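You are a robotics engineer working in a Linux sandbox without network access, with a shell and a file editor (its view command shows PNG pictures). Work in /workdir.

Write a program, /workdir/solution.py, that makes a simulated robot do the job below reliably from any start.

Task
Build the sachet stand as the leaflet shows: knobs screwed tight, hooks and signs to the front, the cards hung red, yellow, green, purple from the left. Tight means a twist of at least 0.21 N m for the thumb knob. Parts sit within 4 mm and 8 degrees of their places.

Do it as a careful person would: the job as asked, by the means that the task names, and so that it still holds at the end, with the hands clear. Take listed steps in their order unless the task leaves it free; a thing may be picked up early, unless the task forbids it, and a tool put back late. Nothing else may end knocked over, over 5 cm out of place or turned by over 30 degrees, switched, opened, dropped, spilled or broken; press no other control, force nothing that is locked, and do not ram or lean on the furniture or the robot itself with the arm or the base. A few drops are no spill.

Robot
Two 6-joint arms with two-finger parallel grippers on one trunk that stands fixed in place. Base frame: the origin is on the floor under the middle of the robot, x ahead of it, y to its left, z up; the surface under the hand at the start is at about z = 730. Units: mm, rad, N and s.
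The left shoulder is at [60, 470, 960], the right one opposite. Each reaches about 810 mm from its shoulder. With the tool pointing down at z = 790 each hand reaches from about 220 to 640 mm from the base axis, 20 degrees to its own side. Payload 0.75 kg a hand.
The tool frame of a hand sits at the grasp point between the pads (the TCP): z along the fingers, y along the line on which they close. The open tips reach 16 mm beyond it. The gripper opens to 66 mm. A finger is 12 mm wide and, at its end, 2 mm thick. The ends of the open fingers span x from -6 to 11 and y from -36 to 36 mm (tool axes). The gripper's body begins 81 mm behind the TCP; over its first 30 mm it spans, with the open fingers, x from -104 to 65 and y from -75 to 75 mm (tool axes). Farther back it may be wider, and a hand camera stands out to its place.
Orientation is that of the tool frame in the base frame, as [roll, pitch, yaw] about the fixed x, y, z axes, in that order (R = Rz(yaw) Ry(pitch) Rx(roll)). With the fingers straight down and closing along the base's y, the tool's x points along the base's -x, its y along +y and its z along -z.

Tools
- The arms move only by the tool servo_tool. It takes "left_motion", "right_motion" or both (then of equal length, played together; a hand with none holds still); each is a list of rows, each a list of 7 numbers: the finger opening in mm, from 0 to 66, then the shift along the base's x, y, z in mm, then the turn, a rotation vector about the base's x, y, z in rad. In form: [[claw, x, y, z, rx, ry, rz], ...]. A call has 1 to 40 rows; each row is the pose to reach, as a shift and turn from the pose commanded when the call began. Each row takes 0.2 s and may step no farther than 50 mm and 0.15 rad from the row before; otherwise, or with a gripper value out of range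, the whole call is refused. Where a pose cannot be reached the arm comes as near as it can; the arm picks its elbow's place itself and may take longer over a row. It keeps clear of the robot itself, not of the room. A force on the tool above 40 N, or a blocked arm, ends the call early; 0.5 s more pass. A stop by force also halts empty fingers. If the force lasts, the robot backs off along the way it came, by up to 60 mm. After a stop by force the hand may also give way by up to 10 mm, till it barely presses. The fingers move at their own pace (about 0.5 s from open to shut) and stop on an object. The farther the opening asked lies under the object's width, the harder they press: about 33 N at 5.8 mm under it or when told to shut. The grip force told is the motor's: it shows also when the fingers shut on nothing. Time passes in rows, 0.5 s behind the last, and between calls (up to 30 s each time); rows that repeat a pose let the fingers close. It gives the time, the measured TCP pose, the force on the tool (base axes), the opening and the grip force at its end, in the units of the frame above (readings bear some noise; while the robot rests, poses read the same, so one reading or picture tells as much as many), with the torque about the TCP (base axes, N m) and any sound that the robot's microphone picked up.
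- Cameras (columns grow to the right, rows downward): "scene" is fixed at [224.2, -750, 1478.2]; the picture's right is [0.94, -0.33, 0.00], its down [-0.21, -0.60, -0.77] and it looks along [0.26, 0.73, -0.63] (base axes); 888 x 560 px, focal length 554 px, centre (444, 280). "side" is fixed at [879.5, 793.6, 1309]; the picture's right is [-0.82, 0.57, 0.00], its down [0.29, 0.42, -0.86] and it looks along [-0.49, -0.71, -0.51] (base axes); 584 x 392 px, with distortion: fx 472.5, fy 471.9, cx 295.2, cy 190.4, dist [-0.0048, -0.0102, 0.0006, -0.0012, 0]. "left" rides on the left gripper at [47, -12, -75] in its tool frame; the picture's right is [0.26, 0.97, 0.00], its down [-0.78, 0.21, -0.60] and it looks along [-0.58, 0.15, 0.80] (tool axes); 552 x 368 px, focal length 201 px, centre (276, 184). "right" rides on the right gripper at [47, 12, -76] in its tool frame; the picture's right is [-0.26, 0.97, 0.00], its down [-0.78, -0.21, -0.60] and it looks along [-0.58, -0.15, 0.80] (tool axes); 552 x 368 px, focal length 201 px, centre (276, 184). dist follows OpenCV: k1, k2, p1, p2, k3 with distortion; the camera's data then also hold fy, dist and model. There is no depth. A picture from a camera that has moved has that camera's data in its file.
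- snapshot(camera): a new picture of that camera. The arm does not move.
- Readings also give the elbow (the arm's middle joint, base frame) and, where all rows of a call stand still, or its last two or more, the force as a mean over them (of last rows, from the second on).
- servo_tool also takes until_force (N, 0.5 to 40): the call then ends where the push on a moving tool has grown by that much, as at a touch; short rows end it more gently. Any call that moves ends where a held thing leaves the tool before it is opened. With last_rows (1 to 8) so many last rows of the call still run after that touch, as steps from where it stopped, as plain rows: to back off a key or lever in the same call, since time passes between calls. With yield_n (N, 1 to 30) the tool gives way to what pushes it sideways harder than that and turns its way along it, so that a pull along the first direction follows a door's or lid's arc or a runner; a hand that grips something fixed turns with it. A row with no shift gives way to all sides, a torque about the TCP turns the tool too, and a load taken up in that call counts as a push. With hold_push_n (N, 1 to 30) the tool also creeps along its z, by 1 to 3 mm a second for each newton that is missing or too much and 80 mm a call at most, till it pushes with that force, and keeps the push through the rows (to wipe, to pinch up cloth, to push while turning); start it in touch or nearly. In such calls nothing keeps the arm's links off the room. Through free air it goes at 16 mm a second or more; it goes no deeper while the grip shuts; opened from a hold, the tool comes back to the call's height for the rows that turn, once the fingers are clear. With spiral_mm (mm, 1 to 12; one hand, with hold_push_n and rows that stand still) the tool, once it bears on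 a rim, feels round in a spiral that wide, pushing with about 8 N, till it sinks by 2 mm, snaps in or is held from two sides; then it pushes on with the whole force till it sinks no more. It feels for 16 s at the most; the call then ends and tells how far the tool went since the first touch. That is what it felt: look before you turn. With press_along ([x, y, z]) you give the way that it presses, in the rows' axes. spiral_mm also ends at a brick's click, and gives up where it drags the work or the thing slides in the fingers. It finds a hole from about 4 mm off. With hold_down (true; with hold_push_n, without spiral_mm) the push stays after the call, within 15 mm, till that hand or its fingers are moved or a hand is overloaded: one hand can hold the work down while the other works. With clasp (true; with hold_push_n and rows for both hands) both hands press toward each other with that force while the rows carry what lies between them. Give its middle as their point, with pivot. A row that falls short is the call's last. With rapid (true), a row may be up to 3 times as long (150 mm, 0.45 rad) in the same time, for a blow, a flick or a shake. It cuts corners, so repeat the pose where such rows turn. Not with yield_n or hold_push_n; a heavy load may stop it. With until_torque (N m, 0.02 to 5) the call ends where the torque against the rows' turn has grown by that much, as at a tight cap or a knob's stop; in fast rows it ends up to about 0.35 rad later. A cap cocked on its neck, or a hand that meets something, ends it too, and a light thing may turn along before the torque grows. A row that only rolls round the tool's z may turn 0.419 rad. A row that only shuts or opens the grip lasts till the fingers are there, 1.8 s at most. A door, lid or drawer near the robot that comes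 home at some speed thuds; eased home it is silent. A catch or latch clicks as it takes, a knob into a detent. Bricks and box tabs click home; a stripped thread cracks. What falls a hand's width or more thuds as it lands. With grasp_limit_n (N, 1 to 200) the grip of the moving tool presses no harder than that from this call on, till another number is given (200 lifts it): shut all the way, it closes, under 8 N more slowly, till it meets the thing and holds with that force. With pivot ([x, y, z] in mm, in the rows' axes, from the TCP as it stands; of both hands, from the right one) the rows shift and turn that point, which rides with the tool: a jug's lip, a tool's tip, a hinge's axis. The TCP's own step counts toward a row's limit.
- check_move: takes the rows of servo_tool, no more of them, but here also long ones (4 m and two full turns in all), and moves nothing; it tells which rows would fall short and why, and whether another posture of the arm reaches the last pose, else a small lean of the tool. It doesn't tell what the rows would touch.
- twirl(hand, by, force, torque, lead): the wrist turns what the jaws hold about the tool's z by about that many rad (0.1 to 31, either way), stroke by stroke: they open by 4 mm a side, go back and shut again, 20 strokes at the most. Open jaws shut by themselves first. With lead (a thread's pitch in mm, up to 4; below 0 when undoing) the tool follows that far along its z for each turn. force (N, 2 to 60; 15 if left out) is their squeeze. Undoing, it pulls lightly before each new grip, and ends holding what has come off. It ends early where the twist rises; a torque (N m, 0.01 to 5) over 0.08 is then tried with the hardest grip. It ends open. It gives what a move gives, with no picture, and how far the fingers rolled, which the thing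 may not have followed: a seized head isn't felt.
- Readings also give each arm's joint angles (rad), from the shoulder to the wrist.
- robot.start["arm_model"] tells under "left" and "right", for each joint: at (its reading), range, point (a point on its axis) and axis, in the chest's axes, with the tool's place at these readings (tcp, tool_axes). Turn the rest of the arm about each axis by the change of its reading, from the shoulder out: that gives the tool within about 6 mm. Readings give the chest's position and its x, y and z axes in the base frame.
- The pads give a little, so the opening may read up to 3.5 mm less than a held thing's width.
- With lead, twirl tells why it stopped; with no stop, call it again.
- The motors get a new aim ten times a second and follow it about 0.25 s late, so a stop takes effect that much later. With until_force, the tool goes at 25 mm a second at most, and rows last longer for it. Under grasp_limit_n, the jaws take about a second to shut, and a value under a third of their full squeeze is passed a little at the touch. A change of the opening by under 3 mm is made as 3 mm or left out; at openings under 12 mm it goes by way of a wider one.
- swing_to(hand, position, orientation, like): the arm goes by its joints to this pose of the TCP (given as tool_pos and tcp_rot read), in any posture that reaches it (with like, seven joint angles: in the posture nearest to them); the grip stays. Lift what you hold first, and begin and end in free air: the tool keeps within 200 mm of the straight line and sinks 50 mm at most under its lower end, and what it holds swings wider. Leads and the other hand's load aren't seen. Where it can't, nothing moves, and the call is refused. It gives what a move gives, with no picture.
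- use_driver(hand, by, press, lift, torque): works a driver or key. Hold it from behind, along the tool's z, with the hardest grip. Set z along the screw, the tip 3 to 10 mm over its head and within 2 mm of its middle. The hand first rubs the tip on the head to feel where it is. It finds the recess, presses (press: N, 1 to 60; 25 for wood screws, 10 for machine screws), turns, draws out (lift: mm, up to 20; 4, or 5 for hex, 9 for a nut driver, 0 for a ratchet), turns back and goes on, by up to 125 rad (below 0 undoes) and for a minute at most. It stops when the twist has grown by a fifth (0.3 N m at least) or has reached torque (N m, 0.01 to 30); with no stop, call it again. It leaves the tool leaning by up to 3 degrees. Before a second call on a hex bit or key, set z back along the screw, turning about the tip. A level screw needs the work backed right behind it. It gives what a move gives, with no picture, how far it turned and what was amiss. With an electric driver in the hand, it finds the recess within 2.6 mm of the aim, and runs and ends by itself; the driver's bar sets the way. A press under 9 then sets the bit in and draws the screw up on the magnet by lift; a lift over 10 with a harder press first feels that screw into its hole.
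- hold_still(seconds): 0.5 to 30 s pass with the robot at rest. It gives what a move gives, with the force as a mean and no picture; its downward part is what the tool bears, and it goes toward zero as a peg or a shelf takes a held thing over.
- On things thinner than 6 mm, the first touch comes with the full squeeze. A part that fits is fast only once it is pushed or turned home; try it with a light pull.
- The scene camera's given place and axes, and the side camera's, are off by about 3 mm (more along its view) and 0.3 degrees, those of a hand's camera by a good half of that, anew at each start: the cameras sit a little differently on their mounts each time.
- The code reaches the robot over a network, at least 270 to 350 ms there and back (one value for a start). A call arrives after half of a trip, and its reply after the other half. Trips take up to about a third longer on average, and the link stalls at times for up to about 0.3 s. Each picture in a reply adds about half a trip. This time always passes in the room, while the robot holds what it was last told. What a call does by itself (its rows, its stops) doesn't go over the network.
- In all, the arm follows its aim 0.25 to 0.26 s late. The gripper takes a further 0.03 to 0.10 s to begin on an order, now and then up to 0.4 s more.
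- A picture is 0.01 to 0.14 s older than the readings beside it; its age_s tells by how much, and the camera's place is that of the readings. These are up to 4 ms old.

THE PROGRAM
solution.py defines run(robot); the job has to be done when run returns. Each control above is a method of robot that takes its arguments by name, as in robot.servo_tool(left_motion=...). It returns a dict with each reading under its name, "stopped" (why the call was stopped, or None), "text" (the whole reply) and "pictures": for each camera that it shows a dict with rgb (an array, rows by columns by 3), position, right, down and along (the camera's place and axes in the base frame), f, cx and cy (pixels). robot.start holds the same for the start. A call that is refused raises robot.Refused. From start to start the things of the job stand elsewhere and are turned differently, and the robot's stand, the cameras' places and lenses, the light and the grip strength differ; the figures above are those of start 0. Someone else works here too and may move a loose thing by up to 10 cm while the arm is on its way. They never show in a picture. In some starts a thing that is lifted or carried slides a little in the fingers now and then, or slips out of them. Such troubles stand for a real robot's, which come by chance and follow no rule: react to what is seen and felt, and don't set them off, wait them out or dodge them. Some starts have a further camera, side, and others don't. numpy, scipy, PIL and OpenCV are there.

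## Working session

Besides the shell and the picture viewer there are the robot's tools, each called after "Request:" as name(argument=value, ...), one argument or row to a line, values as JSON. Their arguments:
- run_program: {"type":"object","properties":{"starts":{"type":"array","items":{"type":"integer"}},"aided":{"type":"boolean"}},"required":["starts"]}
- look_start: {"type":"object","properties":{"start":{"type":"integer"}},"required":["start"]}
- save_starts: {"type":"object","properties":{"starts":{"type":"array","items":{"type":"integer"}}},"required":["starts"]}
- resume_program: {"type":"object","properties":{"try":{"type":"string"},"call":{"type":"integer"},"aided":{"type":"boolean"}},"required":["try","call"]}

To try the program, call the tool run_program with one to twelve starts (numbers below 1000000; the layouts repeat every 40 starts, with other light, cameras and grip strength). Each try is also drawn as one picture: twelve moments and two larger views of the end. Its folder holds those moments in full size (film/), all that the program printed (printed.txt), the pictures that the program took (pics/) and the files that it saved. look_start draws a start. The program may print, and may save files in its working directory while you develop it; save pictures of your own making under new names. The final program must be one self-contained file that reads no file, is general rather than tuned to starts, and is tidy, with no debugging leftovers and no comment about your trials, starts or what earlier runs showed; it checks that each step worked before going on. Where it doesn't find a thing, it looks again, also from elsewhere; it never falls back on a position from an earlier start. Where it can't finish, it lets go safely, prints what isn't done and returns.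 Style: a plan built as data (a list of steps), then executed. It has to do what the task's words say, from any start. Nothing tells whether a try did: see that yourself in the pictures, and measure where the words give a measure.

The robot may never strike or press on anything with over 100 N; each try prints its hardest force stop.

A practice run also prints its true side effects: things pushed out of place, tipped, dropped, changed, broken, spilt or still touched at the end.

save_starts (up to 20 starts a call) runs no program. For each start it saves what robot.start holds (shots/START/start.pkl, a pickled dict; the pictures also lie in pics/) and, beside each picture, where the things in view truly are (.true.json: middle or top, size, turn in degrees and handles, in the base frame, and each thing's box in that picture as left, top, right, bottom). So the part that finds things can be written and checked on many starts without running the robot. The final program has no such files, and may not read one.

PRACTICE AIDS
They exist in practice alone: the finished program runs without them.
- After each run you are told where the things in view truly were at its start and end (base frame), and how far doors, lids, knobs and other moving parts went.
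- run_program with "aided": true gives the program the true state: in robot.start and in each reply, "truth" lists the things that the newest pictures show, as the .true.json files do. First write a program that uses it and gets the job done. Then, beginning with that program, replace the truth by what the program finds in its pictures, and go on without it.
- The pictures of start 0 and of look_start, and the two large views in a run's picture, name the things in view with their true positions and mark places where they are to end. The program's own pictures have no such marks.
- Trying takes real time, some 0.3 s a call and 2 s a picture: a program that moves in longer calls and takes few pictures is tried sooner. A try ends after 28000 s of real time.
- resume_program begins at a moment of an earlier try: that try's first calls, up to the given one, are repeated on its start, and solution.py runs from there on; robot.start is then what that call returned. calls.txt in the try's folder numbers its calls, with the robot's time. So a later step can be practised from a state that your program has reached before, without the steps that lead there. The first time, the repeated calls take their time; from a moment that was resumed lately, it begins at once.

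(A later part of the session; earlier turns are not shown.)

```bash
cd /workdir; cat src/g_arm.py src/h_cell.py
```

```text
# ---------------------------------------------------------------- one arm: its errors and its friction

OFFSET_DOUBT = rad([1.3, 1.3, 1.6, 3, 3, 3])
FLEX_DOUBT = rad([0, 1.0, 1.0, 0.8, 0.8, 0])
WANDER = rad([0.22, 0.22, 0.28, 0.5, 0.5, 0.5])
USUAL_FRICTION = rad([[0, 0, 0.15, 0], [0, 0, 0.3, 0.8], [0, 0, 0.2, 0.2], [0, 0, 0.15, 0], [0, 0, 0.17, 0], [0, 0, 0.1, 0]])
FRICTION_DOUBT = rad([[.04, 0, .07, 0], [.15, .8, .15, .5], [.12, .5, .1, .15], [.06, .25, .07, 0], [.08, .25, .07, 0], [.05, 0, .05, 0]])
SLIP = rad(0.17)
STIFFNESS = 1000.0 * np.array([150, 140, 150, 55, 60, 14])


def read_pose(reading, hand):
    return pose(reading[hand + "_tool_pos"], Rotation.from_euler("xyz", reading[hand + "_tcp_rot"]).as_matrix())


def camera_pose(data):
    return pose(data["position"], Rotation.from_matrix(np.c_[data["right"], data["down"], data["along"]]).as_matrix())


class Arm:
    """The readings q are off from the true joint angles by errors that the pictures bring to light.

    A moving joint comes to rest short of its command by its sag, plus or minus its play. Both have a fixed part and
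    one that grows with the load, and all four are learnt.
    """

    def __init__(self, hand, estimate, start):
        self.hand, self.tool, self.estimate = hand, hand + " tool", estimate
        self.columns = estimate.grow(np.r_[OFFSET_DOUBT, FLEX_DOUBT, WANDER, 1.5, 1.5, 1.5])
        self.errors = np.zeros(21)
        estimate.arms[self.tool] = self
        self.q, self.load = None, None
        self.read(start)
        self.command, self.in_step = read_pose(start, hand), False
        self.opening, self.held, self.grasp = min(self.gap, 66.0), None, 0.0
        self.friction, self.friction_doubt = USUAL_FRICTION.copy(), np.array([np.diag(d ** 2) for d in FRICTION_DOUBT])
        self.doubt_sag(0.6)

    def read(self, reading):
        angles = np.array(reading[self.hand + "_joint angles"])[[0, 1, 3, 4, 5, 6]]
        other = inverse(self.hand, read_pose(reading, self.hand))
        self.note(angles + (other - angles) / 2 * (np.abs(other - angles).max() < 0.01))
        self.gap, self.squeeze = reading[self.hand + "_finger_gap"], reading[self.hand + "_grasp_force"]
        self.force = np.array(reading[self.hand + "_wrist_force"])
        self.twist = -read_pose(reading, self.hand)[:3, 2] @ reading[self.hand + "_torque"]

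    def note(self, q):
        """Takes a new reading; the farther the joints went, the less is known of their passing errors."""
        if self.q is not None:
            way = np.abs(q - self.q)
            keep = np.exp(-(way.sum() / 6 + way) / 1.2 - 0.04 * np.minimum(way / rad(0.5), 1) - 0.002)
            rows, P = slice(self.columns.start + 12, self.columns.start + 18), self.estimate.P
            P[rows] *= keep[:, None]
            P[:, rows] *= keep
            P[rows, rows] += np.diag(WANDER ** 2 * (1 - keep ** 2))
            self.errors[12:18] *= keep
        self.q, self.load = q, gravity_load(self.hand, q)

    def deviation(self, load, errors):
        return errors[:6] + errors[6:12] * load + errors[12:18]

    def true_pose(self, step=None):
        errors = self.errors if step is None else self.errors + step[self.columns]
        return shifted(forward(self.hand, self.q + self.deviation(self.load, errors)), errors[18:])

    def twists(self):
        J = jacobian(self.hand, self.q + self.deviation(self.load, self.errors), -self.errors[18:])
        return np.hstack([J, J * self.load, J, np.eye(6)[:, :3]])

    def solve(self, T):
        """The readings at which the tool truly has this pose."""
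        q = inverse(self.hand, shifted(T, -self.errors[18:]))
        return q - self.deviation(gravity_load(self.hand, q), self.errors)

    def pose_at(self, q):
        return shifted(forward(self.hand, q + self.deviation(gravity_load(self.hand, q), self.errors)), self.errors[18:])

    def boxes(self, q, gap):
        """The room that the arm truly takes at these readings; the gripper's boxes come first."""
        upper, fore, tool = links(self.hand, q + self.deviation(self.load, self.errors))[:3]
        parts = [placed(tool, gripper_boxes(gap)), placed(fore, FOREARM_BOXES), placed(upper, UPPER_ARM_BOXES)]
        if self.held:
            parts.append(placed(tool @ self.estimate.relative(self.held, self.tool), SHAPES[self.held].boxes))
        return placed(pose(self.errors[18:]), np.concatenate(parts))

    def lead(self, q, way=0.0):
        """How far beyond these readings the command must lie for joints that go this way; for no way, to hold still."""
        load = gravity_load(self.hand, q)
        sag, loaded_sag, play, loaded_play = self.friction.T
        return sag + loaded_sag * load + way * np.maximum(play + loaded_play * np.abs(load), rad(0.04))

    def pressing(self, point, force):
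        """What to add to the joint commands for a point of the tool to press with this force."""
        return jacobian(self.hand, self.q, apply(forward(self.hand, self.q), point))[:3].T @ force / STIFFNESS

    def doubt_sag(self, degrees):
        """Forgets the fixed part of the sag, which also stands for any error in the command that is on record."""
        self.friction[:, 0], self.friction_doubt[:, 0], self.friction_doubt[:, :, 0] = 0, 0, 0
        self.friction_doubt[:, 0, 0] = FRICTION_DOUBT[:, 0] ** 2 + rad(degrees) ** 2

    def commands(self, path):
        """Joint commands under which the readings follow a path, and the way each joint was going at its end."""
        commands, way = [], np.zeros(6)
        steps = np.diff(path, axis=0, prepend=[self.q])
        moving = np.abs(steps).sum(0) > 0.6 * SLIP
        for q, step in zip(path, steps):
            way = np.where(moving & (np.abs(step) > 1e-5), np.sign(step), way)
            commands.append(q + self.lead(q, way))
        return commands, way

    def learn(self, before, command, way):
        """Corrects the friction figures by where a free move came to rest."""
        travel = self.q - before
        way = np.where((way == 0) & (np.abs(travel) > 0.4 * SLIP), np.sign(travel), way)
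        drift = min(np.abs(travel).sum(), 1) * (1 if self.in_step else 5) + 0.15
        for j in range(6):
            C = self.friction_doubt[j] + np.diag([drift * FRICTION_DOUBT[j, 0], 0, 0.2 * FRICTION_DOUBT[j, 2], 0]) ** 2
            a = np.array([1, self.load[j], way[j], way[j] * abs(self.load[j])])
            misfit = command[j] - self.q[j] - a @ self.friction[j]
            if way[j] and (abs(travel[j]) > 0.4 * SLIP or misfit * way[j] > 0):
                gain = C @ a / (a @ C @ a + SLIP ** 2)
                self.friction[j] += gain * np.clip(misfit, -rad(2), rad(2))
                C = C - np.outer(gain, a @ C)
            self.friction_doubt[j] = C
        if self.in_step:
            self.friction[:, 0] = np.clip(self.friction[:, 0], -2 * FRICTION_DOUBT[:, 0], 2 * FRICTION_DOUBT[:, 0])

    def fewest_joints(self, T, point, tolerance):
        """Readings that bring the tool near a close pose. Each joint that moves slips a little, so few are moved.

        The tolerance is a matrix that scales the misfit of the point and of the turn to one.
        """
        now = self.true_pose()
        wanted = tolerance @ np.r_[apply(T, point) - apply(now, point), difference(now, T)[1]]
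        J = tolerance @ jacobian(self.hand, self.q, apply(forward(self.hand, self.q), point))
        best, least = np.zeros(6), wanted @ wanted
        for code in range(1, 64):
            chosen = np.array([code >> j & 1 for j in range(6)], bool)
            step = np.zeros(6)
            step[chosen] = np.linalg.solve(J[:, chosen].T @ J[:, chosen] + 1e-3 * np.eye(chosen.sum()), J[:, chosen].T @ wanted)
            cost = np.sum((wanted - J @ step) ** 2) + SLIP ** 2 * np.sum(J[:, chosen] ** 2)
            if cost < least and np.abs(step[chosen]).min() > 0.8 * SLIP:
                best, least = step, cost
        return self.q + best, float(np.sqrt(wanted @ wanted))


# ---------------------------------------------------------------- moving and looking

class Trouble(Exception):
    """A step did not go as it should."""


class NoWay(Trouble):
    """An arm cannot get somewhere."""


class Lost(Trouble):
    """A thing is not where it was taken to be."""

    def __init__(self, name, how="is not where it was"):
        super().__init__(f"the {name} {how}")
        self.name = name


def tolerance(across, along, tilt, spin=None, axis=Z):
    """A matrix that scales a misfit to one: mm across and along an axis, degrees away from it and about it."""
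    lengthwise = np.outer(unit(axis), unit(axis))
    crosswise, out = np.eye(3) - lengthwise, np.zeros((6, 6))
    out[:3, :3] = crosswise / across + lengthwise / along
    out[3:, 3:] = crosswise / rad(tilt) + lengthwise / rad(tilt if spin is None else spin)
    return out


def between(A, B, share, point=(0, 0, 0)):
    """A pose on the way from A to B, along which a point that rides with them goes straight."""
    R = turn(share * difference(A, B)[1]) @ A[:3, :3]
    return pose((1 - share) * apply(A, point) + share * apply(B, point) - R @ np.asarray(point, float), R)


class Cell:
    """The robot, and the estimate of it and of the things around it."""

    def __init__(self, robot):
        self.robot, self.estimate = robot, Estimate()
        self.arms = {hand: Arm(hand, self.estimate, robot.start) for hand in HANDS}
        self.grey, self.fixed, self.views, self.unsurveyed = {}, np.zeros((0, 5, 3)), [], set(TRAYS)
        self.random = np.random.default_rng(1)
        for camera, data in robot.start["pictures"].items():
            self.grey[camera] = grey_level(data["rgb"])
            if camera in HANDS:
                self.calibrate(self.arms[camera], data)
            else:
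                self.estimate.put(camera, None, camera_pose(data), spread(2.5, 0.25, 4.5))

    def calibrate(self, arm, data):
        """Finds where a hand's camera sits from the outline of that hand's fingers."""
        self.estimate.put(arm.hand, arm.tool, inv(arm.command) @ camera_pose(data), spread(1.6, 0.2, 2.3))
        self.estimate.put("fingers", arm.tool, np.eye(4), spread(0.15, 0.05), fingers_shape(arm.gap))
        fit = self.estimate.fit(Picture(arm.hand, data, self.grey[arm.hand]), ["fingers"])
        if fit.share > 0.6:
            self.estimate.accept(fit)
        self.estimate.frames["fingers"].shape = None

    def pose(self, name):
        return self.estimate.pose(name)

    def things(self):
        return [name for name, frame in self.estimate.frames.items() if frame.shape and frame.shown]

    # ------------------------------------------------------------ commands

    def call(self, control, **arguments):
        reply = getattr(self.robot, control)(**arguments)
        for arm in self.arms.values():
            arm.read(reply)
        for hand, arm in self.arms.items():
            if arm.held and arm.opening == 0 and arm.gap < 0.4 * arm.grasp:
                self.lose_step(hand)
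                raise Lost(self.release(hand, None), "slipped out of the fingers")
        return reply

    def release(self, hand, parent):
        arm = self.arms[hand]
        name, arm.held = arm.held, None
        self.estimate.attach(name, parent)
        return name

    def send(self, hand, commands, **options):
        """Plays joint commands, one a row; steps that are too long for a row are divided. Tells why it stopped early."""
        arm, poses = self.arms[hand], []
        for q in commands:
            last, T = poses[-1] if poses else arm.command, forward(hand, q)
            shift, swing = difference(last, T)
            count = int(max(norm(shift) / 48, norm(swing) / 0.145)) + 1
            poses += [between(last, T, (i + 1) / count) for i in range(count)]
        for first in range(0, len(poses), 40):
            part = poses[first:first + 40]
            rows = [[float(v) for v in np.r_[(arm.opening, *difference(arm.command, T))]] for T in part]
            reply = self.call("servo_tool", **{hand + "_motion": rows}, **options)
            arm.command = part[-1]
            if reply["stopped"]:
                self.lose_step(hand)
                return reply["stopped"]
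        return None

    def lose_step(self, hand):
        """After a call that moved the command by itself, takes it to lie where the arm rests."""
        arm = self.arms[hand]
        arm.doubt_sag(1.0)
        arm.command, arm.in_step = forward(hand, arm.q), False

    def regain_step(self, hand):
        """Sets the command anew as a whole pose, the one that holds the arm where it is."""
        arm = self.arms[hand]
        sag = arm.lead(arm.q) - arm.friction[:, 0]
        T = forward(hand, arm.q + sag)
        try:
            self.call("swing_to", hand=hand, position=T[:3, 3].tolist(), like=np.insert(arm.q, 2, 0).tolist(),
                      orientation=Rotation.from_matrix(T[:3, :3]).as_euler("xyz").tolist())
        except self.robot.Refused:
            return
        arm.command, arm.in_step = T, True
        arm.doubt_sag(0)

    def follow(self, hand, path):
        """Moves the readings along a path through free air, then eases the command so that the joints do not creep."""
        arm = self.arms[hand]
        before, (commands, way) = arm.q, arm.commands(path)
        stopped = self.send(hand, [*commands, commands[-1], commands[-1], path[-1] + arm.lead(path[-1])])
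        if stopped:
            raise Trouble(f"the {hand} arm was stopped: {stopped}")
        arm.learn(before, commands[-1], way)

    def urge(self, hand, path, extra=0.0):
        """Follows a path as far as what the tool touches allows; the extra is added to the commands and stays."""
        commands = list(np.array(self.arms[hand].commands(path)[0]) + extra)
        return self.send(hand, commands + commands[-1:])

    def rest(self, hand, rows=1, **options):
        """Commands the arm to where it is, so that it presses on nothing; the fingers go to their opening."""
        arm = self.arms[hand]
        return self.send(hand, [arm.q + arm.lead(arm.q)] * rows, **options)

    def fingers(self, hand, opening, **options):
        arm = self.arms[hand]
        arm.opening = opening
        self.call("servo_tool", **{hand + "_motion": [[float(opening), 0, 0, 0, 0, 0, 0]] * 2}, **options)
        return arm.gap

    def roll(self, hand, angle, **options):
        """Turns the tool about its own axis by the wrist's last joint alone."""
        arm = self.arms[hand]
        count = int(abs(angle) / (0.4 if arm.in_step else 0.14)) + 1
        rows = [[float(v) for v in np.r_[arm.opening, 0, 0, 0, angle * (i + 1) / count * arm.command[:3, 2]]] for i in range(count)]
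        reply = self.call("servo_tool", **{hand + "_motion": (rows + rows[-1:])[:40]}, **options)
        arm.command = arm.command @ pose(R=Rz(angle * min(40 / count, 1)))
        if reply["stopped"]:
            self.lose_step(hand)

    def line(self, hand, T, pace=12.0, point=(0, 0, 0)):
        """Readings along the straight way to a true pose, pace mm apart."""
        arm = self.arms[hand]
        now = arm.true_pose()
        count = int(max(norm(apply(T, point) - apply(now, point)) / pace, norm(difference(now, T)[1]) / (0.006 * pace))) + 1
        path = [arm.solve(between(now, T, (i + 1) / count, point)) for i in range(count)]
        if min(map(joint_room, path)) < -0.02 or np.abs(np.diff([arm.q, *path], axis=0)).max() > 0.6:
            raise NoWay(f"the {hand} arm cannot go straight there")
        return path

    def slide(self, hand, T, pace=12.0, point=(0, 0, 0)):
        self.follow(hand, self.line(hand, T, pace, point))

    def settle(self, hand, T, within, point=(0, 0, 0), tries=5):
        """Nudges the tool toward a close pose until its misfit is within the tolerance; gives the misfit that is left."""
        arm = self.arms[hand]
        for attempt in range(tries + 1):
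            q, misfit = arm.fewest_joints(T, point, within)
            if misfit < 1 or attempt == tries or np.array_equal(q, arm.q):
                return misfit
            count = int(np.abs(q - arm.q).max() / rad(2.5)) + 1
            self.follow(hand, np.linspace(arm.q, q, count + 1)[1:])

    # ------------------------------------------------------------ keeping clear

    def obstacles(self, hand, ignore=()):
        other = self.arms[OTHER[hand]]
        skip = {*ignore, self.arms[hand].held, other.held}
        parts = [placed(self.pose(n), SHAPES[n].boxes) for n in self.things() if n not in skip]
        parts += [placed(self.pose(n), FULL_RACKS[n]) for n in self.things() if n in self.unsurveyed]
        return np.concatenate([TRUNK, self.fixed, *parts, *([] if other.hand in skip else [other.boxes(other.q, other.gap)])])

    def clearance(self, hand, path, obstacles, gap=None):
        """The least distance from the obstacles at each point of a path."""
        arm = self.arms[hand]
        boxes = np.concatenate([arm.boxes(q, arm.gap if gap is None else gap) for q in path])
        return separation(boxes, obstacles).reshape(len(path), -1).min(1)

    def route(self, hand, goal):
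        """Corners of a short way in joint space that keeps its distance, less so near ends that lie closer than that."""
        arm, obstacles, nodes, verdicts = self.arms[hand], self.obstacles(hand), [self.arms[hand].q, goal], {}
        tips, room = np.array([forward(hand, q)[:3, 3] for q in nodes]), self.clearance(hand, nodes, obstacles)

        def clear(path):
            away = norm(np.array([forward(hand, q)[:3, 3] for q in path])[:, None] - tips, axis=2)
            needed = np.minimum((np.minimum(room - 2, 15) + 0.12 * np.maximum(away - 15, 0)).min(1), margin)
            return bool(np.all(self.clearance(hand, path, obstacles) >= needed))

        def passable(i, j):
            if (i, j) not in verdicts:
                path = np.linspace(nodes[i], nodes[j], int(lengths[i, j] / 25) + 2)
                verdicts[i, j] = verdicts[j, i] = all(clear(path[k::4]) for k in (2, 0, 1, 3))
                lengths[i, j] = lengths[j, i] = lengths[i, j] * verdicts[i, j]
            return verdicts[i, j]

        def detour():
            q = nodes[0] + np.clip(self.random.uniform(-1, 2), 0, 1) * (goal - nodes[0])
            T = arm.pose_at(self.random.choice(nodes) if self.random.random() < 0.3 else q)
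            ways = [Z, -T[:3, 2], *(self.random.normal(size=(2, 3)) * 0.7 + Z + unit((shoulder(hand) - T[:3, 3]) * [1, 1, 0]) / 2)]
            return arm.solve(shifted(T, 320 / 12 ** self.random.random() * unit(self.random.choice(ways))))

        for margin in (22, 22, 22, 16, 12):
            verdicts = {leg: verdict for leg, verdict in verdicts.items() if verdict or margin == 22}
            lengths = np.abs(np.array(nodes)[:, None] - nodes) @ [600, 600, 450, 200, 200, 120] + 80
            for leg in verdicts:
                lengths[leg] *= verdicts[leg]
            while (toward := dijkstra(lengths, indices=1, return_predecessors=True)[1])[0] >= 0:
                way = [0]
                while way[-1] != 1:
                    way.append(toward[way[-1]])
                if all(passable(*leg) for leg in sorted(zip(way, way[1:]), key=min)):
                    return [nodes[i] for i in way[1:]]
            nodes += [q for q in (detour() for _ in range(70)) if joint_room(q) > 0.02 and clear([q])]
        raise NoWay(f"no clear way for the {hand} arm")

    def travel(self, hand, T, pace=40.0):
        """Takes the tool to a true pose by a clear way."""
        arm = self.arms[hand]
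        goal = arm.solve(T)
        if joint_room(goal) < 0:
            raise NoWay(f"the {hand} arm does not reach there")
        if not arm.in_step and self.clearance(hand, [arm.q], self.obstacles(hand))[0] > 20:
            self.regain_step(hand)
        path = [arm.q]
        for corner in self.route(hand, goal):
            a, b = path[-1], corner
            if np.abs(b - a).max() > 1e-6:
                dense = np.array([forward(hand, q) for q in np.linspace(a, b, 9)])
                steps = np.array([list(map(norm, difference(A, B))) for A, B in zip(dense, dense[1:])]).sum(0)
                count = int(1.25 * max(steps[0] / pace, steps[1] / (0.0033 * pace))) + 1
                share = np.linspace(0, 1, count + 1)[1:]
                path += list(a + np.outer(share - 0.12 * np.sin(2 * np.pi * share), b - a))
        self.follow(hand, path[1:] or [goal])

    # ------------------------------------------------------------ pictures

    def snap(self, camera):
        return self.picture(camera, self.robot.snapshot(camera=camera)["pictures"][camera])

    def picture(self, camera, data):
        return self.masked(Picture(camera, data, self.grey[camera]))

    def masked(self, picture):
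        """The picture with the arms blocked out."""
        camera, eye, picture.blocked = picture.name, inv(self.pose(picture.name)), 0 * picture.blocked
        for hand, arm in self.arms.items():
            if hand == camera:
                hulls = [apply(arm.true_pose(), (np.array(h) + [0, arm.gap / 2, 0]) * [1, s, 1]) for h in FINGER_OUTLINES for s in (-1, 1)]
            else:
                boxes = arm.boxes(arm.q, arm.gap)[:len(gripper_boxes(0)) + 3]
                boxes[:, 4] += 2
                hulls = corners(boxes)
            for hull in hulls:
                points = apply(eye, hull)
                if hand == camera or points[:, 2].min() > 10:
                    pixels = np.clip(picture.project(points), -9e3, 9e3).astype(np.int32)
                    cv2.fillConvexPoly(picture.blocked, cv2.convexHull(pixels), 1)
        picture.blocked = cv2.dilate(picture.blocked, np.ones((7, 7), np.uint8))
        return picture

    def look(self, camera, names, picture=None, least=0.45):
        """Fits the named things to a picture; those that it bears out correct the estimate. Gives the fit."""
        picture = picture or self.snap(camera)
        first = self.estimate.fit(picture, names)
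        if first.merit < 0.6:
            first = max(first, self.estimate.fit(picture, names, 4), key=lambda fit: fit.merit)
        fit = first
        for _ in range(2):
            good = [n for n in fit.counts if fit.counts[n] >= 5 and fit.support[n] >= least]
            if len(good) == sum(count >= 5 for count in fit.counts.values()) or not good:
                break
            fit = self.estimate.fit(picture, good)
        if good and fit.merit > 0.51:
            self.estimate.accept(fit)
        return Fit(fit.step, fit.shrink, fit.surprise, {**first.support, **fit.support}, {**first.counts, **fit.counts})
```

```bash
cd /workdir; cat src/i_find.py src/j_hands.py
```

```text
# ---------------------------------------------------------------- finding things

GAZE = unit([0, -0.33, 1])
VIEWS = [f"view {i}" for i in range(4)]


@dataclass
class Rest:
    """One way for a thing to lie: its turn, the height of its middle over the table, and the doubt about both."""
    attitude: np.ndarray
    height: float
    lift: float = 0.1
    tilts: tuple = (0.05, 0.05)
    yaws: tuple = (-180, 180)


LEVEL = np.eye(3)
RESTS = {
    "foot": [Rest(LEVEL, 25)],
    "left tray": [Rest(LEVEL, 21.5, yaws=(-125, -55))],
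    "right tray": [Rest(LEVEL, 19, yaws=(-125, -55))],
    "bar": [Rest(LEVEL, 18, 5, (13, 2.5))],
    "knob": [Rest(LEVEL, 16, 0.3, (0.5, 0.5), (0, 45))],
    "post": [Rest(Rx(np.pi / 2), 14, 4, (2, 3))],
    "plate": [], "header": [], "card": [],
    "hook": [Rest(Rx(rad(12)), 17, 3, (6, 2)), Rest(Ry(rad(95)), 17, 5, (6, 8)), Rest(Ry(rad(-95)), 17, 5, (6, 8))]}


@dataclass(eq=False)
class Guess:
    """A pose on a parent, and its doubt in the axes of another pose; the picture is the one that it was found in."""
    parent: str
    base: np.ndarray
    doubt: np.ndarray
    about: np.ndarray = field(default_factory=pose)
    picture: Picture = None


Outlook = namedtuple("Outlook", "cost hand pose way", defaults=(None, None, None))
cost_of = itemgetter(0)


def slants(tilts, apart):
    """Directions that lean from straight down by these degrees, all round."""
    return [Rz(rad(toward)) @ Ry(-rad(tilt)) @ -Z for tilt in tilts for toward in range(0, 360, apart)]


def kind_of(name):
    return next((word for word in name.split() if word in RESTS), name)


def middle_of(name):
    points = corners(SHAPES[name].boxes).reshape(-1, 3)
    return (points.min(0) + points.max(0)) / 2


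def discrepancy(name, A, B):
    """How far apart two poses put a thing; a knob looks the same turned, and so does a post."""
    probes = corners(SHAPES[name].boxes[:1])[0] if kind_of(name) != "hook" else WIRE
    probes = probes * (Z if kind_of(name) in ("knob", "post") else 1)
    return norm(apply(A, probes) - apply(B, probes), axis=1).max()


def sweep(picture, eye, name, rest, centre, reach):
    """Scores a thing's colours and edges against a picture at every place and yaw of a patch of table; gives the best."""
    shape, middle, back = SHAPES[name], middle_of(name), inv(eye)
    size = norm(corners(shape.boxes)[..., :2] - middle[:2], axis=2).max()
    step = float(np.clip(size / 25 + 1.2, 2.5, 9))
    grid = np.stack(np.meshgrid(*(np.arange(-r, r + 1, step) for r in np.broadcast_to(reach, 2)), [0]), -1).reshape(-1, 3)
    shifts, centre = (grid @ back[:3, :3].T).astype(np.float32), np.r_[centre[:2], TABLE + rest.height]
    scale = max(0.6 * step * picture.f / norm(centre - eye[:3, 3]), 1.3)
    kinds, paints = np.unique(shape.samples[:, 12].astype(int)), np.unique(shape.spots[:, 6].astype(int))
    nearness = np.exp(-0.5 * (np.arange(256) / 4 / scale) ** 2) - 0.35
    layers = [(100 * nearness).astype(np.int8)[picture.edge_distance(MATERIALS[m], b)] for m in kinds for b in range(DIRECTIONS)]
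    layers += [(100 * cv2.dilate(picture.material(MATERIALS[m]), None) - 60).astype(np.int8) for m in paints]
    layers = np.pad(np.stack(layers) * (picture.blocked == 0), ((0, 0), (1, 1), (1, 1)))
    (width, height), random, found = picture.size + 2, np.random.default_rng(0), []

    def read(points, alive, layer_at):
        points = points.astype(np.float32) + shifts[alive, None]
        u, v = (points[..., k] / np.maximum(points[..., 2], 10) for k in (0, 1))
        column = np.clip(u * picture.f + picture.centre[0] + 1.5, 0, width - 1).astype(np.int32)
        row = np.clip(v * picture.f + picture.centre[1] + 1.5, 0, height - 1).astype(np.int32)
        return layers.ravel()[(layer_at(u, v) * height + row) * width + column] / 100

    for yaw in np.arange(*rad(rest.yaws), 1.4 * step / size):
        R = Rz(yaw) @ rest.attitude
        T = pose(centre - R @ middle, R)
        C, alive, scores = back @ T, np.arange(len(grid)), np.zeros(len(grid))
        spots, s = shape.turned_to(inv(C)[:3, 3]), facing(picture, name, shape, C)
        if len(spots):
            scores += 0.6 * read(apply(C, spots[:, :3]), alive, lambda u, v: len(kinds) * DIRECTIONS + np.searchsorted(paints, spots[:, 6])).mean(1)
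            alive = np.flatnonzero(scores > min(scores.max() - 0.2, np.percentile(scores, 97)))
        s = s.only(~hidden(inv(C)[:3, 3], s.points, shape.solids))
        s = s.only(random.permutation(len(s.points))[:130])
        weights = s.weights * np.where(s.outline, 1, 0.4)
        for some in (slice(20), slice(20, None)):
            t = (s.tangents[some] @ C[:3, :3].T * s.sides[some, None]).astype(np.float32).T
            first = np.searchsorted(kinds, s.materials[some]) * DIRECTIONS
            bins = lambda u, v: (np.arctan2(u * t[2] - t[0], t[1] - v * t[2]) * DIRECTIONS / 2 / np.pi + DIRECTIONS + 0.5).astype(np.int32)
            scores[alive] += read(apply(C, s.points[some]), alive, lambda u, v: first + bins(u, v) % DIRECTIONS) @ weights[some] / weights.sum()
            alive = alive[np.argsort(-scores[alive])[:len(alive) // 6 + 60]]
        found += [(scores[i], shifted(T, grid[i])) for i in alive[:40]]
    return found, step, size


class Finding(Cell):
    refound, witness = None, ()

    def park(self, hand):
        """Takes a hand out of the other's way."""
        T = leaning((260, -400 * SIDE[hand], 1060))
        if norm(self.arms[hand].true_pose()[:3, 3] - T[:3, 3]) > 60:
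            self.travel(hand, T)

    def strain(self, hand, T, gap, obstacles):
        """How ill a tool pose suits an arm; infinite where the arm cannot take it. The fingertips may come close."""
        arm = self.arms[hand]
        q = arm.solve(T)
        if joint_room(q) < 0.04 or q[2] < 0.42:
            return np.inf
        room = separation(arm.boxes(q, gap), obstacles)
        room[:2 * len(FINGER)] += np.tile([4, 2, 0, 0, 0], 2)
        if room.min() < 3:
            return np.inf
        cramped = 40 * max(0.3 - joint_room(q), 0) + 25 * max(0.95 - q[2], 0) + 10 * max(0.45 - q[4], 0)
        return cramped + 0.6 * max(14 - room[len(FINGER) * 2:].min(), 0) + 0.4 * max(8 - room.min(), 0)

    def outlooks(self, hand, point, distance, way, cost):
        """The tool poses at which a hand's camera looks that way at a point, each with its cost."""
        arm, mount = self.arms[hand], self.estimate.frames[hand].base
        level = Rotation.align_vectors([way], [mount[:3, :3] @ GAZE])[0].as_matrix()
        for roll in rad(np.arange(0, 360, 30)):
            R = turn(roll * way) @ level
            T = pose(point - distance * way - R @ mount[:3, 3], R)
            q = arm.solve(T)
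            if joint_room(q) > 0.1:
                yield Outlook(cost + 3 * np.abs(q - arm.q).max(), hand, T, way)

    def easiest(self, outlooks, obstacles):
        """The outlook that costs least with its strain, among those that keep well clear of each hand's obstacles."""
        best = Outlook(np.inf)
        for cost, hand, T, way in sorted(outlooks, key=cost_of):
            arm = self.arms[hand]
            if cost < best.cost and self.clearance(hand, [arm.solve(T)], obstacles[hand])[0] > 35:
                best = min(best, Outlook(cost + self.strain(hand, T, arm.gap, obstacles[hand]), hand, T, way), key=cost_of)
        return best

    def vantage(self, point, distance, used, hands, wish):
        """Takes a hand's camera to where it sees a point from a direction not yet used."""
        outlooks = []
        for way in (-Z, *slants((18, 35, 50), 45)):
            cost = 0.3 * angle_between(way, wish) + sum(max(40 - angle_between(way, other), 0) for other in used)
            outlooks += [outlook for hand in hands for outlook in self.outlooks(hand, point, distance, way, cost)]
        best = self.easiest(outlooks, {hand: self.obstacles(hand, [OTHER[hand]]) for hand in hands})
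        if not best.hand:
            raise Trouble("no camera gets a view there")
        self.park(OTHER[best.hand])
        self.travel(best.hand, best.pose)
        return best

    def keep(self, picture):
        """Holds on to a picture for later searches; a hand's picture gets a frame of its own, where its camera was."""
        if picture.name in HANDS:
            names = [view.name for view in self.views if view.name not in self.grey]
            name = next((n for n in VIEWS if n not in names), None) or names[0]
            self.estimate.put(name, picture.name, np.eye(4), np.zeros(6))
            self.estimate.attach(name, None)
            picture.name = name
        self.views = [view for view in self.views if view.name != picture.name] + [picture]
        self.look(picture.name, self.things(), picture)

    def view(self, point, distance, used=(), hands=HANDS, wish=-Z):
        outlook = self.vantage(point, distance, used, hands, wish)
        self.keep(self.snap(outlook.hand))
        return outlook.way

    def look_afresh(self):
        self.views = []
        for camera in sorted(set(self.grey) - set(HANDS)):
            self.keep(self.snap(camera))

    def lineage(self, name):
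        """A thing and what it rests on, from the table up."""
        parent = self.estimate.frames[name].parent
        return (self.lineage(parent) if parent in SHAPES else []) + [name]

    def surroundings(self, name):
        return np.concatenate([TRUNK, *(placed(self.pose(n), SHAPES[n].boxes) for n in self.things() if name not in self.lineage(n))])

    def guesses(self, picture, name, centre, reach):
        """The likeliest few poses of a thing that differ from each other and leave room for the other things."""
        others, middle, found, out = self.surroundings(name), middle_of(name), [], []
        for rest in RESTS[kind_of(name)]:
            poses, step, size = sweep(picture, self.pose(picture.name), name, rest, centre, reach)
            doubt, about = np.r_[0.6 * step, 0.6 * step, rest.lift, rad(rest.tilts), step / size], pose(middle, rest.attitude.T)
            found += [(score, Guess(None, T, doubt, about, picture), 3 * step, step + rest.lift) for score, T in poses]
        for score, guess, apart, overlap in sorted(found, key=lambda f: -f[0])[:400]:
            if len(out) < 4 and score > 0.05 and all(discrepancy(name, guess.base, other.base) > apart for other in out):
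                if separation(placed(guess.base, SHAPES[name].boxes), others).min() > -2 - overlap:
                    out.append(guess)
        return out

    def evidence(self, picture, name, fit):
        """How well a picture bears a thing out by its edges and colours: above zero for it, below against it."""
        colours = self.estimate.likeness(picture, name, fit.step)
        weight = min(len(colours), 8)
        share = (12 * fit.support[name] + weight * colours.sum() / max(len(colours), 1)) / (12 + weight)
        return (share - 0.6) * np.sqrt(fit.counts[name])

    def judge(self, name, guess):
        """Takes a guess for true and fits it to the kept pictures; gives what each of them says to it."""
        estimate, verdicts = self.estimate, []
        estimate.put(name, guess.parent, guess.base, np.zeros(6), SHAPES[name])
        estimate.loosen(name, guess.doubt, guess.about)
        if guess.picture in self.views:
            estimate.ride(name, guess.picture.name)
        for picture in sorted(self.views[::-1], key=lambda view: view is not guess.picture):
            fit = estimate.fit(picture, [name])
            verdicts.append(self.evidence(picture, name, fit) * (0.6 if picture.name in self.grey else 1))
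            if verdicts[-1] > 0:
                estimate.accept(fit)
            elif sum(verdicts) < -1:
                break
        return np.array(verdicts)

    def decide(self, name, guesses, enough):
        """Keeps the guess that two pictures bear out better than any rival. Gives the best guess's pose, and if it was kept."""
        estimate, trials = self.estimate, []
        if name not in estimate.frames:
            estimate.put(name, None, np.eye(4), np.zeros(6), SHAPES[name])
            estimate.frames[name].shown = False
        before = estimate.save()
        for guess in list(guesses):
            verdicts = self.judge(name, guess)
            if not guess.parent and separation(placed(self.pose(name), SHAPES[name].boxes), self.surroundings(name)).min() < -6:
                verdicts = np.array([-2.0])
            trials.append((verdicts.sum() + 1.5 * bool(guess.parent), (verdicts > 0.3).sum(), self.pose(name), estimate.save()))
            estimate.restore(before)
            if verdicts.sum() < -1:
                guesses.remove(guess)
        merit, witnesses, T, after = max(trials, key=lambda trial: trial[0], default=(0, 0, None, None))
        rivals = [m for m, _, U, _ in trials if 9 < discrepancy(name, T, U)
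                  and separation(placed(T, SHAPES[name].boxes), placed(U, SHAPES[name].boxes)).min() < 0]
        kept = merit > enough and witnesses > (enough > 2) and merit - max(rivals, default=0) > enough / 4
        if kept:
            estimate.restore(after)
        return (T if merit > 1 else None), kept

    def locate(self, name, centre, reach, seats=()):
        """Finds a thing in one of some seats or anywhere in a patch of table, looking from elsewhere as long as in doubt."""
        guesses, searched, used = list(seats), [], []
        size = np.ptp(corners(SHAPES[name].boxes).reshape(-1, 3), axis=0).max()
        for attempt in range(6):
            best, kept = self.decide(name, guesses, 3.5) if attempt == 0 and seats else (None, False)
            if not kept:
                for view in self.views[::-1]:
                    if view not in searched and (size > 250 or view.name not in self.grey) and len(guesses) < 10:
                        guesses += self.guesses(view, name, centre, reach)
                        searched.append(view)
                best, kept = self.decide(name, guesses, 3.5 if attempt < 4 else 2)
            if kept:
                return
            aim = np.r_[centre[:2] + 0.5 * np.multiply(reach, ring(0, 0, attempt > 0, 3)[attempt % 3]), TABLE]
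            aim = aim if best is None else apply(best, middle_of(name))
            used.append(self.view(aim, 240 + 0.5 * size if best is not None else 400, used, self.free_hands()))
        raise Trouble(f"the {name} is not to be seen")

    def free_hands(self):
        return [hand for hand in HANDS if not self.arms[hand].held]

    def suspect(self, pictures, name, doubt, about):
        """Adds much doubt about a thing where it then fits the pictures clearly better, as it does when it has shifted."""
        estimate, before, merits = self.estimate, self.estimate.save(), []
        for share in (0, 1):
            estimate.loosen(name, share * np.array(doubt), about)
            fits = []
            for picture in pictures:
                fits.append(estimate.fit(picture, [name], 1 + share))
                if fits[-1].merit > 0.51:
                    estimate.accept(fits[-1])
            merits.append(np.average([fit.merit for fit in fits], weights=[np.sqrt(fit.counts[name] + 0.01) for fit in fits]))
            estimate.restore(before)
        if merits[1] > max(merits[0] + 0.11, 0.55):
            estimate.loosen(name, doubt, about)

    def roll_call(self, picture):
        """Makes sure that a picture does not show a tray or the foot to have been moved."""
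        estimate = self.estimate
        for name in sorted(set(BASES) & set(self.things()) - {self.refound}):
            here, before = estimate.fit(picture, [name]), estimate.save()
            if here.counts[name] < 30 or here.merit > 0.68:
                continue
            for guess in self.guesses(picture, name, apply(self.pose(name), middle_of(name)), 115):
                estimate.put(name, None, guess.base, np.zeros(6))
                estimate.loosen(name, guess.doubt, guess.about)
                there = estimate.fit(picture, [name])
                estimate.restore(before)
                if there.counts[name] >= 30 and there.merit > max(here.merit + 0.15, 0.68):
                    raise Lost(name, "has been moved")

    def borne_out(self, name, pictures):
        return sum(self.evidence(picture, name, self.estimate.fit(picture, [name])) for picture in pictures)

    def verify(self, hand, name, marks, doubt):
        """Looks at a thing among its neighbours and makes sure that it is there."""
        pictures, T = [self.snap(camera) for camera in (hand, *self.witness)], self.pose(name)
        self.roll_call(pictures[0])
        self.suspect(pictures, name, doubt, pose(middle_of(name), T[:3, :3].T))
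        for picture in pictures:
            self.look(picture.name, marks, picture)
        if self.borne_out(name, pictures) < -1.2 and name != self.refound:
            raise Lost(name)
        self.refound = None
        return pictures

    def settle_on_trays(self):
        """Loose parts that lie on a tray ride with it."""
        for tray, name in product(TRAYS, set(self.things()) - set(BASES)):
            point = apply(self.estimate.relative(name, tray), middle_of(name)) - SHAPES[tray].boxes[0, 0]
            if not self.estimate.frames[name].parent and np.all(np.abs(point[:2]) < SHAPES[tray].boxes[0, 4, :2]):
                self.estimate.attach(name, tray)

    def refind(self, name):
        """Looks afresh for a thing, and for what it lay on, around the place where it was last known."""
        self.view(apply(self.pose(name), middle_of(name)), 340, (), self.free_hands())
        for thing in self.lineage(name):
            frame = self.estimate.frames[thing]
            seat = Guess(frame.parent, frame.base, spread(12, 0.05, 0.1, 4) if thing in BASES else spread(2, 1, 1, 2))
            self.locate(thing, apply(self.pose(thing), middle_of(thing)), 150, [seat])
        self.settle_on_trays()
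        self.refound = name


# ---------------------------------------------------------------- the first look round

POST_RACK = [Guess("left tray", pose((x, 0, 8)), spread(0.4, 0.5, 0.1, 1)) for x in (-35, 35)]
HOOK_RACK = [Guess("left tray", pose((-30 + 48 * i, -155, 22), Rx(rad(3))), spread(0.4, 1.5, 0.4, 2)) for i in range(4)]
CARD_RACK = [Guess("right tray", pose((x, 125, 8)), spread(0.5, 1, 0.1, 1)) for x in (-96, -32, 32, 96)]
SIGN_RACKS = {name: [Guess("right tray", pose((0, y, 8)), spread(0.4, 1, 0.1, 0.4))] for name, y in (("plate", -90), ("header", 0))}
TABLE_TOP = boxes_from([((150, 1200), (-1500, 1500), (TABLE - 60, TABLE))])
UNSEEN = boxes_from([((230, 1200), (-1500, 1500), (TABLE, 965)), ((560, 1200), (-1500, 1500), (TABLE, 1040))])
BASES = {"right tray": ((450, -380), (170, 230)), "left tray": ((450, 280), (170, 230)), "foot": ((450, -50), (210, 260))}


class Survey(Finding):
    def spot_on(self, name, x, y):
        return apply(self.pose(name), (x, y, 8))

    def forget(self, names):
        for name in set(names) & set(self.things()):
            self.estimate.frames[name].shown = False

    def find_bases(self):
        """Finds the trays and the foot, then the table's edge."""
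        for hand in HANDS if self.things() else ():
            self.park(hand)
        self.forget(BASES)
        self.fixed = np.concatenate([TABLE_TOP, UNSEEN])
        self.look_afresh()
        for name, (centre, reach) in BASES.items():
            self.decide(name, [g for view in self.views for g in self.guesses(view, name, np.array(centre), reach)], 1.5)
        for hand, arm in self.arms.items():
            self.slide(hand, shifted(arm.true_pose(), (1065 - arm.true_pose()[2, 3]) * Z), 30)
        for (name, (centre, reach)), hands in zip(BASES.items(), (["right"], ["left"], HANDS)):
            known = name in self.things()
            self.view(apply(self.pose(name), middle_of(name)) if known else np.r_[centre, TABLE], 420, (), hands)
            self.locate(name, np.array(centre), reach, [Guess(None, self.pose(name), spread(12, 0.05, 0.1, 2))] if known else [])
        self.find_edge()

    def find_edge(self):
        """Finds where the table ends before the trays, and keeps the arms from the leaflet and the rest of the table."""
        trays = np.array([corners(placed(self.pose(n), SHAPES[n].boxes[:1]))[0] for n in TRAYS])
        front, back, middle = trays[..., 0].min(), trays[..., 0].max(), trays[..., 1].mean()
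        guesses = [Guess(None, pose((front - d, middle, TABLE)), [9, 0, 0.3, 0, 0, 0.01]) for d in (20, 45, 70)]
        before, trials = self.estimate.save(), []
        for guess in guesses:
            trials.append((self.judge("edge", guess).sum(), self.pose("edge")[0, 3]))
            self.estimate.restore(before)
        merit, edge = max(trials)
        self.edge = min(edge, front - 10) if merit > 2 else front - 15
        self.fixed = np.concatenate([TABLE_TOP, boxes_from([
            ((back + 40, 1200), (middle - 280, middle + 280), (TABLE, 1020)), ((back + 170, 1200), (-1500, 1500), (TABLE, 1500)),
            ((edge, 1200), (-1500, trays[..., 1].min() - 70), (TABLE, 930)), ((edge, 1200), (trays[..., 1].max() + 260, 1500), (TABLE, 1100))])])

    def survey_right_tray(self):
        centre = self.spot_on("right tray", 0, 20)
        self.view(self.spot_on("right tray", 0, 90) + 60 * Z, 300, (), ["right"], X - Z)
        self.roll_call(self.views[-1])
        self.forget([*SIGN_RACKS, *(colour + " card" for colour in COLOURS)])
        for name, seats in SIGN_RACKS.items():
            self.locate(name, centre, 200, seats)
        for colour in COLOURS:
            self.locate(colour + " card", centre, 200, CARD_RACK)
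        self.unsurveyed.discard("right tray")
        self.settle_on_trays()

    def survey_left_tray(self):
        way = self.view(self.spot_on("left tray", 30, -130), 300, (), ["left"])
        self.view(self.spot_on("left tray", -30, -130), 320, [way], ["left"])
        self.roll_call(self.views[-1])
        self.forget(name for name in SHAPES if kind_of(name) in ("post", "hook", "knob", "bar"))
        for i, seat in enumerate(POST_RACK, 1):
            self.locate(f"post {i}", self.spot_on("left tray", 0, -60), 200, [seat])
        loose = [i for i, seat in enumerate(HOOK_RACK, 1) if not self.decide(f"hook {i}", [seat], 3.5)[1]]
        for i in (1, 2):
            self.locate(f"knob {i}", self.spot_on("left tray", 90, -30), 120)
        self.locate("bar", self.spot_on("left tray", -70, -110), (190, 120))
        for i in loose:
            self.locate(f"hook {i}", apply(self.pose("left tray") @ HOOK_RACK[i - 1].base, middle_of("hook 1")), 120, [HOOK_RACK[i - 1]])
        self.unsurveyed.discard("left tray")
        self.settle_on_trays()


# ---------------------------------------------------------------- taking hold and letting go

PAD, STANDOFF = np.array([2.5, 0, 5.0]), 27.0


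def grip_at(point, closing, approach):
    """The tool's pose in a thing's frame, with the middle of the pads at that point."""
    y, z = unit(closing), unit(approach)
    R = np.c_[np.cross(y, z), y, z]
    return pose(point - R @ PAD, R)


def backed(T, distance):
    return T @ pose((0, 0, -distance))


class Hands(Survey):
    def near(self, name, radius=260):
        """The things around one thing, itself first."""
        middle = self.pose(name)[:3, 3]
        return [name] + [n for n in self.things() if n != name and norm(self.pose(n)[:2, 3] - middle[:2]) < radius]

    def reach_for(self, hand, name, grip, opening):
        """Brings the open fingers round a thing."""
        arm = self.arms[hand]
        arm.opening = opening
        self.travel(hand, within_reach(hand, backed(self.pose(name) @ grip, 2 * STANDOFF)))
        self.verify(hand, name, self.near(name), spread(10, 2, 1, 6))
        self.slide(hand, backed(self.pose(name) @ grip, STANDOFF))
        self.look(hand, self.near(name))
        self.settle(hand, backed(self.pose(name) @ grip, STANDOFF), tolerance(2, 5, 2, axis=arm.true_pose()[:3, 2]), PAD, 2)
        self.slide(hand, self.pose(name) @ grip, 8)
        self.settle(hand, self.pose(name) @ grip, tolerance(1.3, 1.5, 2, axis=arm.true_pose()[:3, 2]), PAD, 3)

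    def back_off(self, hand):
        """Draws the open fingers straight back from a thing, and then a little farther."""
        start = self.arms[hand].true_pose()
        far = self.arms[hand].solve(within_reach(hand, backed(start, 1.8 * STANDOFF)))
        path = self.line(hand, backed(start, STANDOFF), 9)
        self.follow(hand, path + list(np.linspace(path[-1], far, 3)[1:]) * bool(joint_room(far) > 0))

    def take(self, hand, name, grip, kind):
        """Closes the fingers on a thing; from then on it rides with the tool, flat between the pads."""
        arm, estimate = self.arms[hand], self.estimate
        self.reach_for(hand, name, grip.skew @ grip.pose, kind.opening + 2 * norm((grip.skew @ grip.pose - grip.pose)[:3, 3]))
        self.fingers(hand, 0)
        if not max(kind.width - 3.6, 0.4 * kind.width) < arm.gap < kind.width + 2.5:
            raise Lost(name, "is not between the fingers")
        estimate.frames[name].base = estimate.frames[name].base @ grip.skew
        estimate.attach(name, arm.tool)
        arm.held, arm.grasp = name, arm.gap
        self.align_with_pads(hand, grip.pose)

    def align_with_pads(self, hand, grip):
        arm, estimate = self.arms[hand], self.estimate
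        name, pads = arm.held, pose(PAD)
        estimate.loosen(name, [0.5, 3, 0.5, rad(5), rad(1.2), rad(5)], grip @ pads)
        for _ in range(2):
            off = inv(pads) @ estimate.relative(name, arm.tool) @ grip @ pads
            A = np.zeros((6, len(estimate.P)))
            A[:, estimate.frames[name].columns] = adjoint(inv(grip @ pads))
            estimate.observe(A[1::2], -np.r_[off[:3, 3], rotvec(off[:3, :3])][1::2], [0.25, rad(0.7), rad(0.7)])

    def tool_for(self, hand, T):
        """The tool's pose at which the held thing has this pose."""
        arm = self.arms[hand]
        return T @ inv(self.estimate.relative(arm.held, arm.tool))
```

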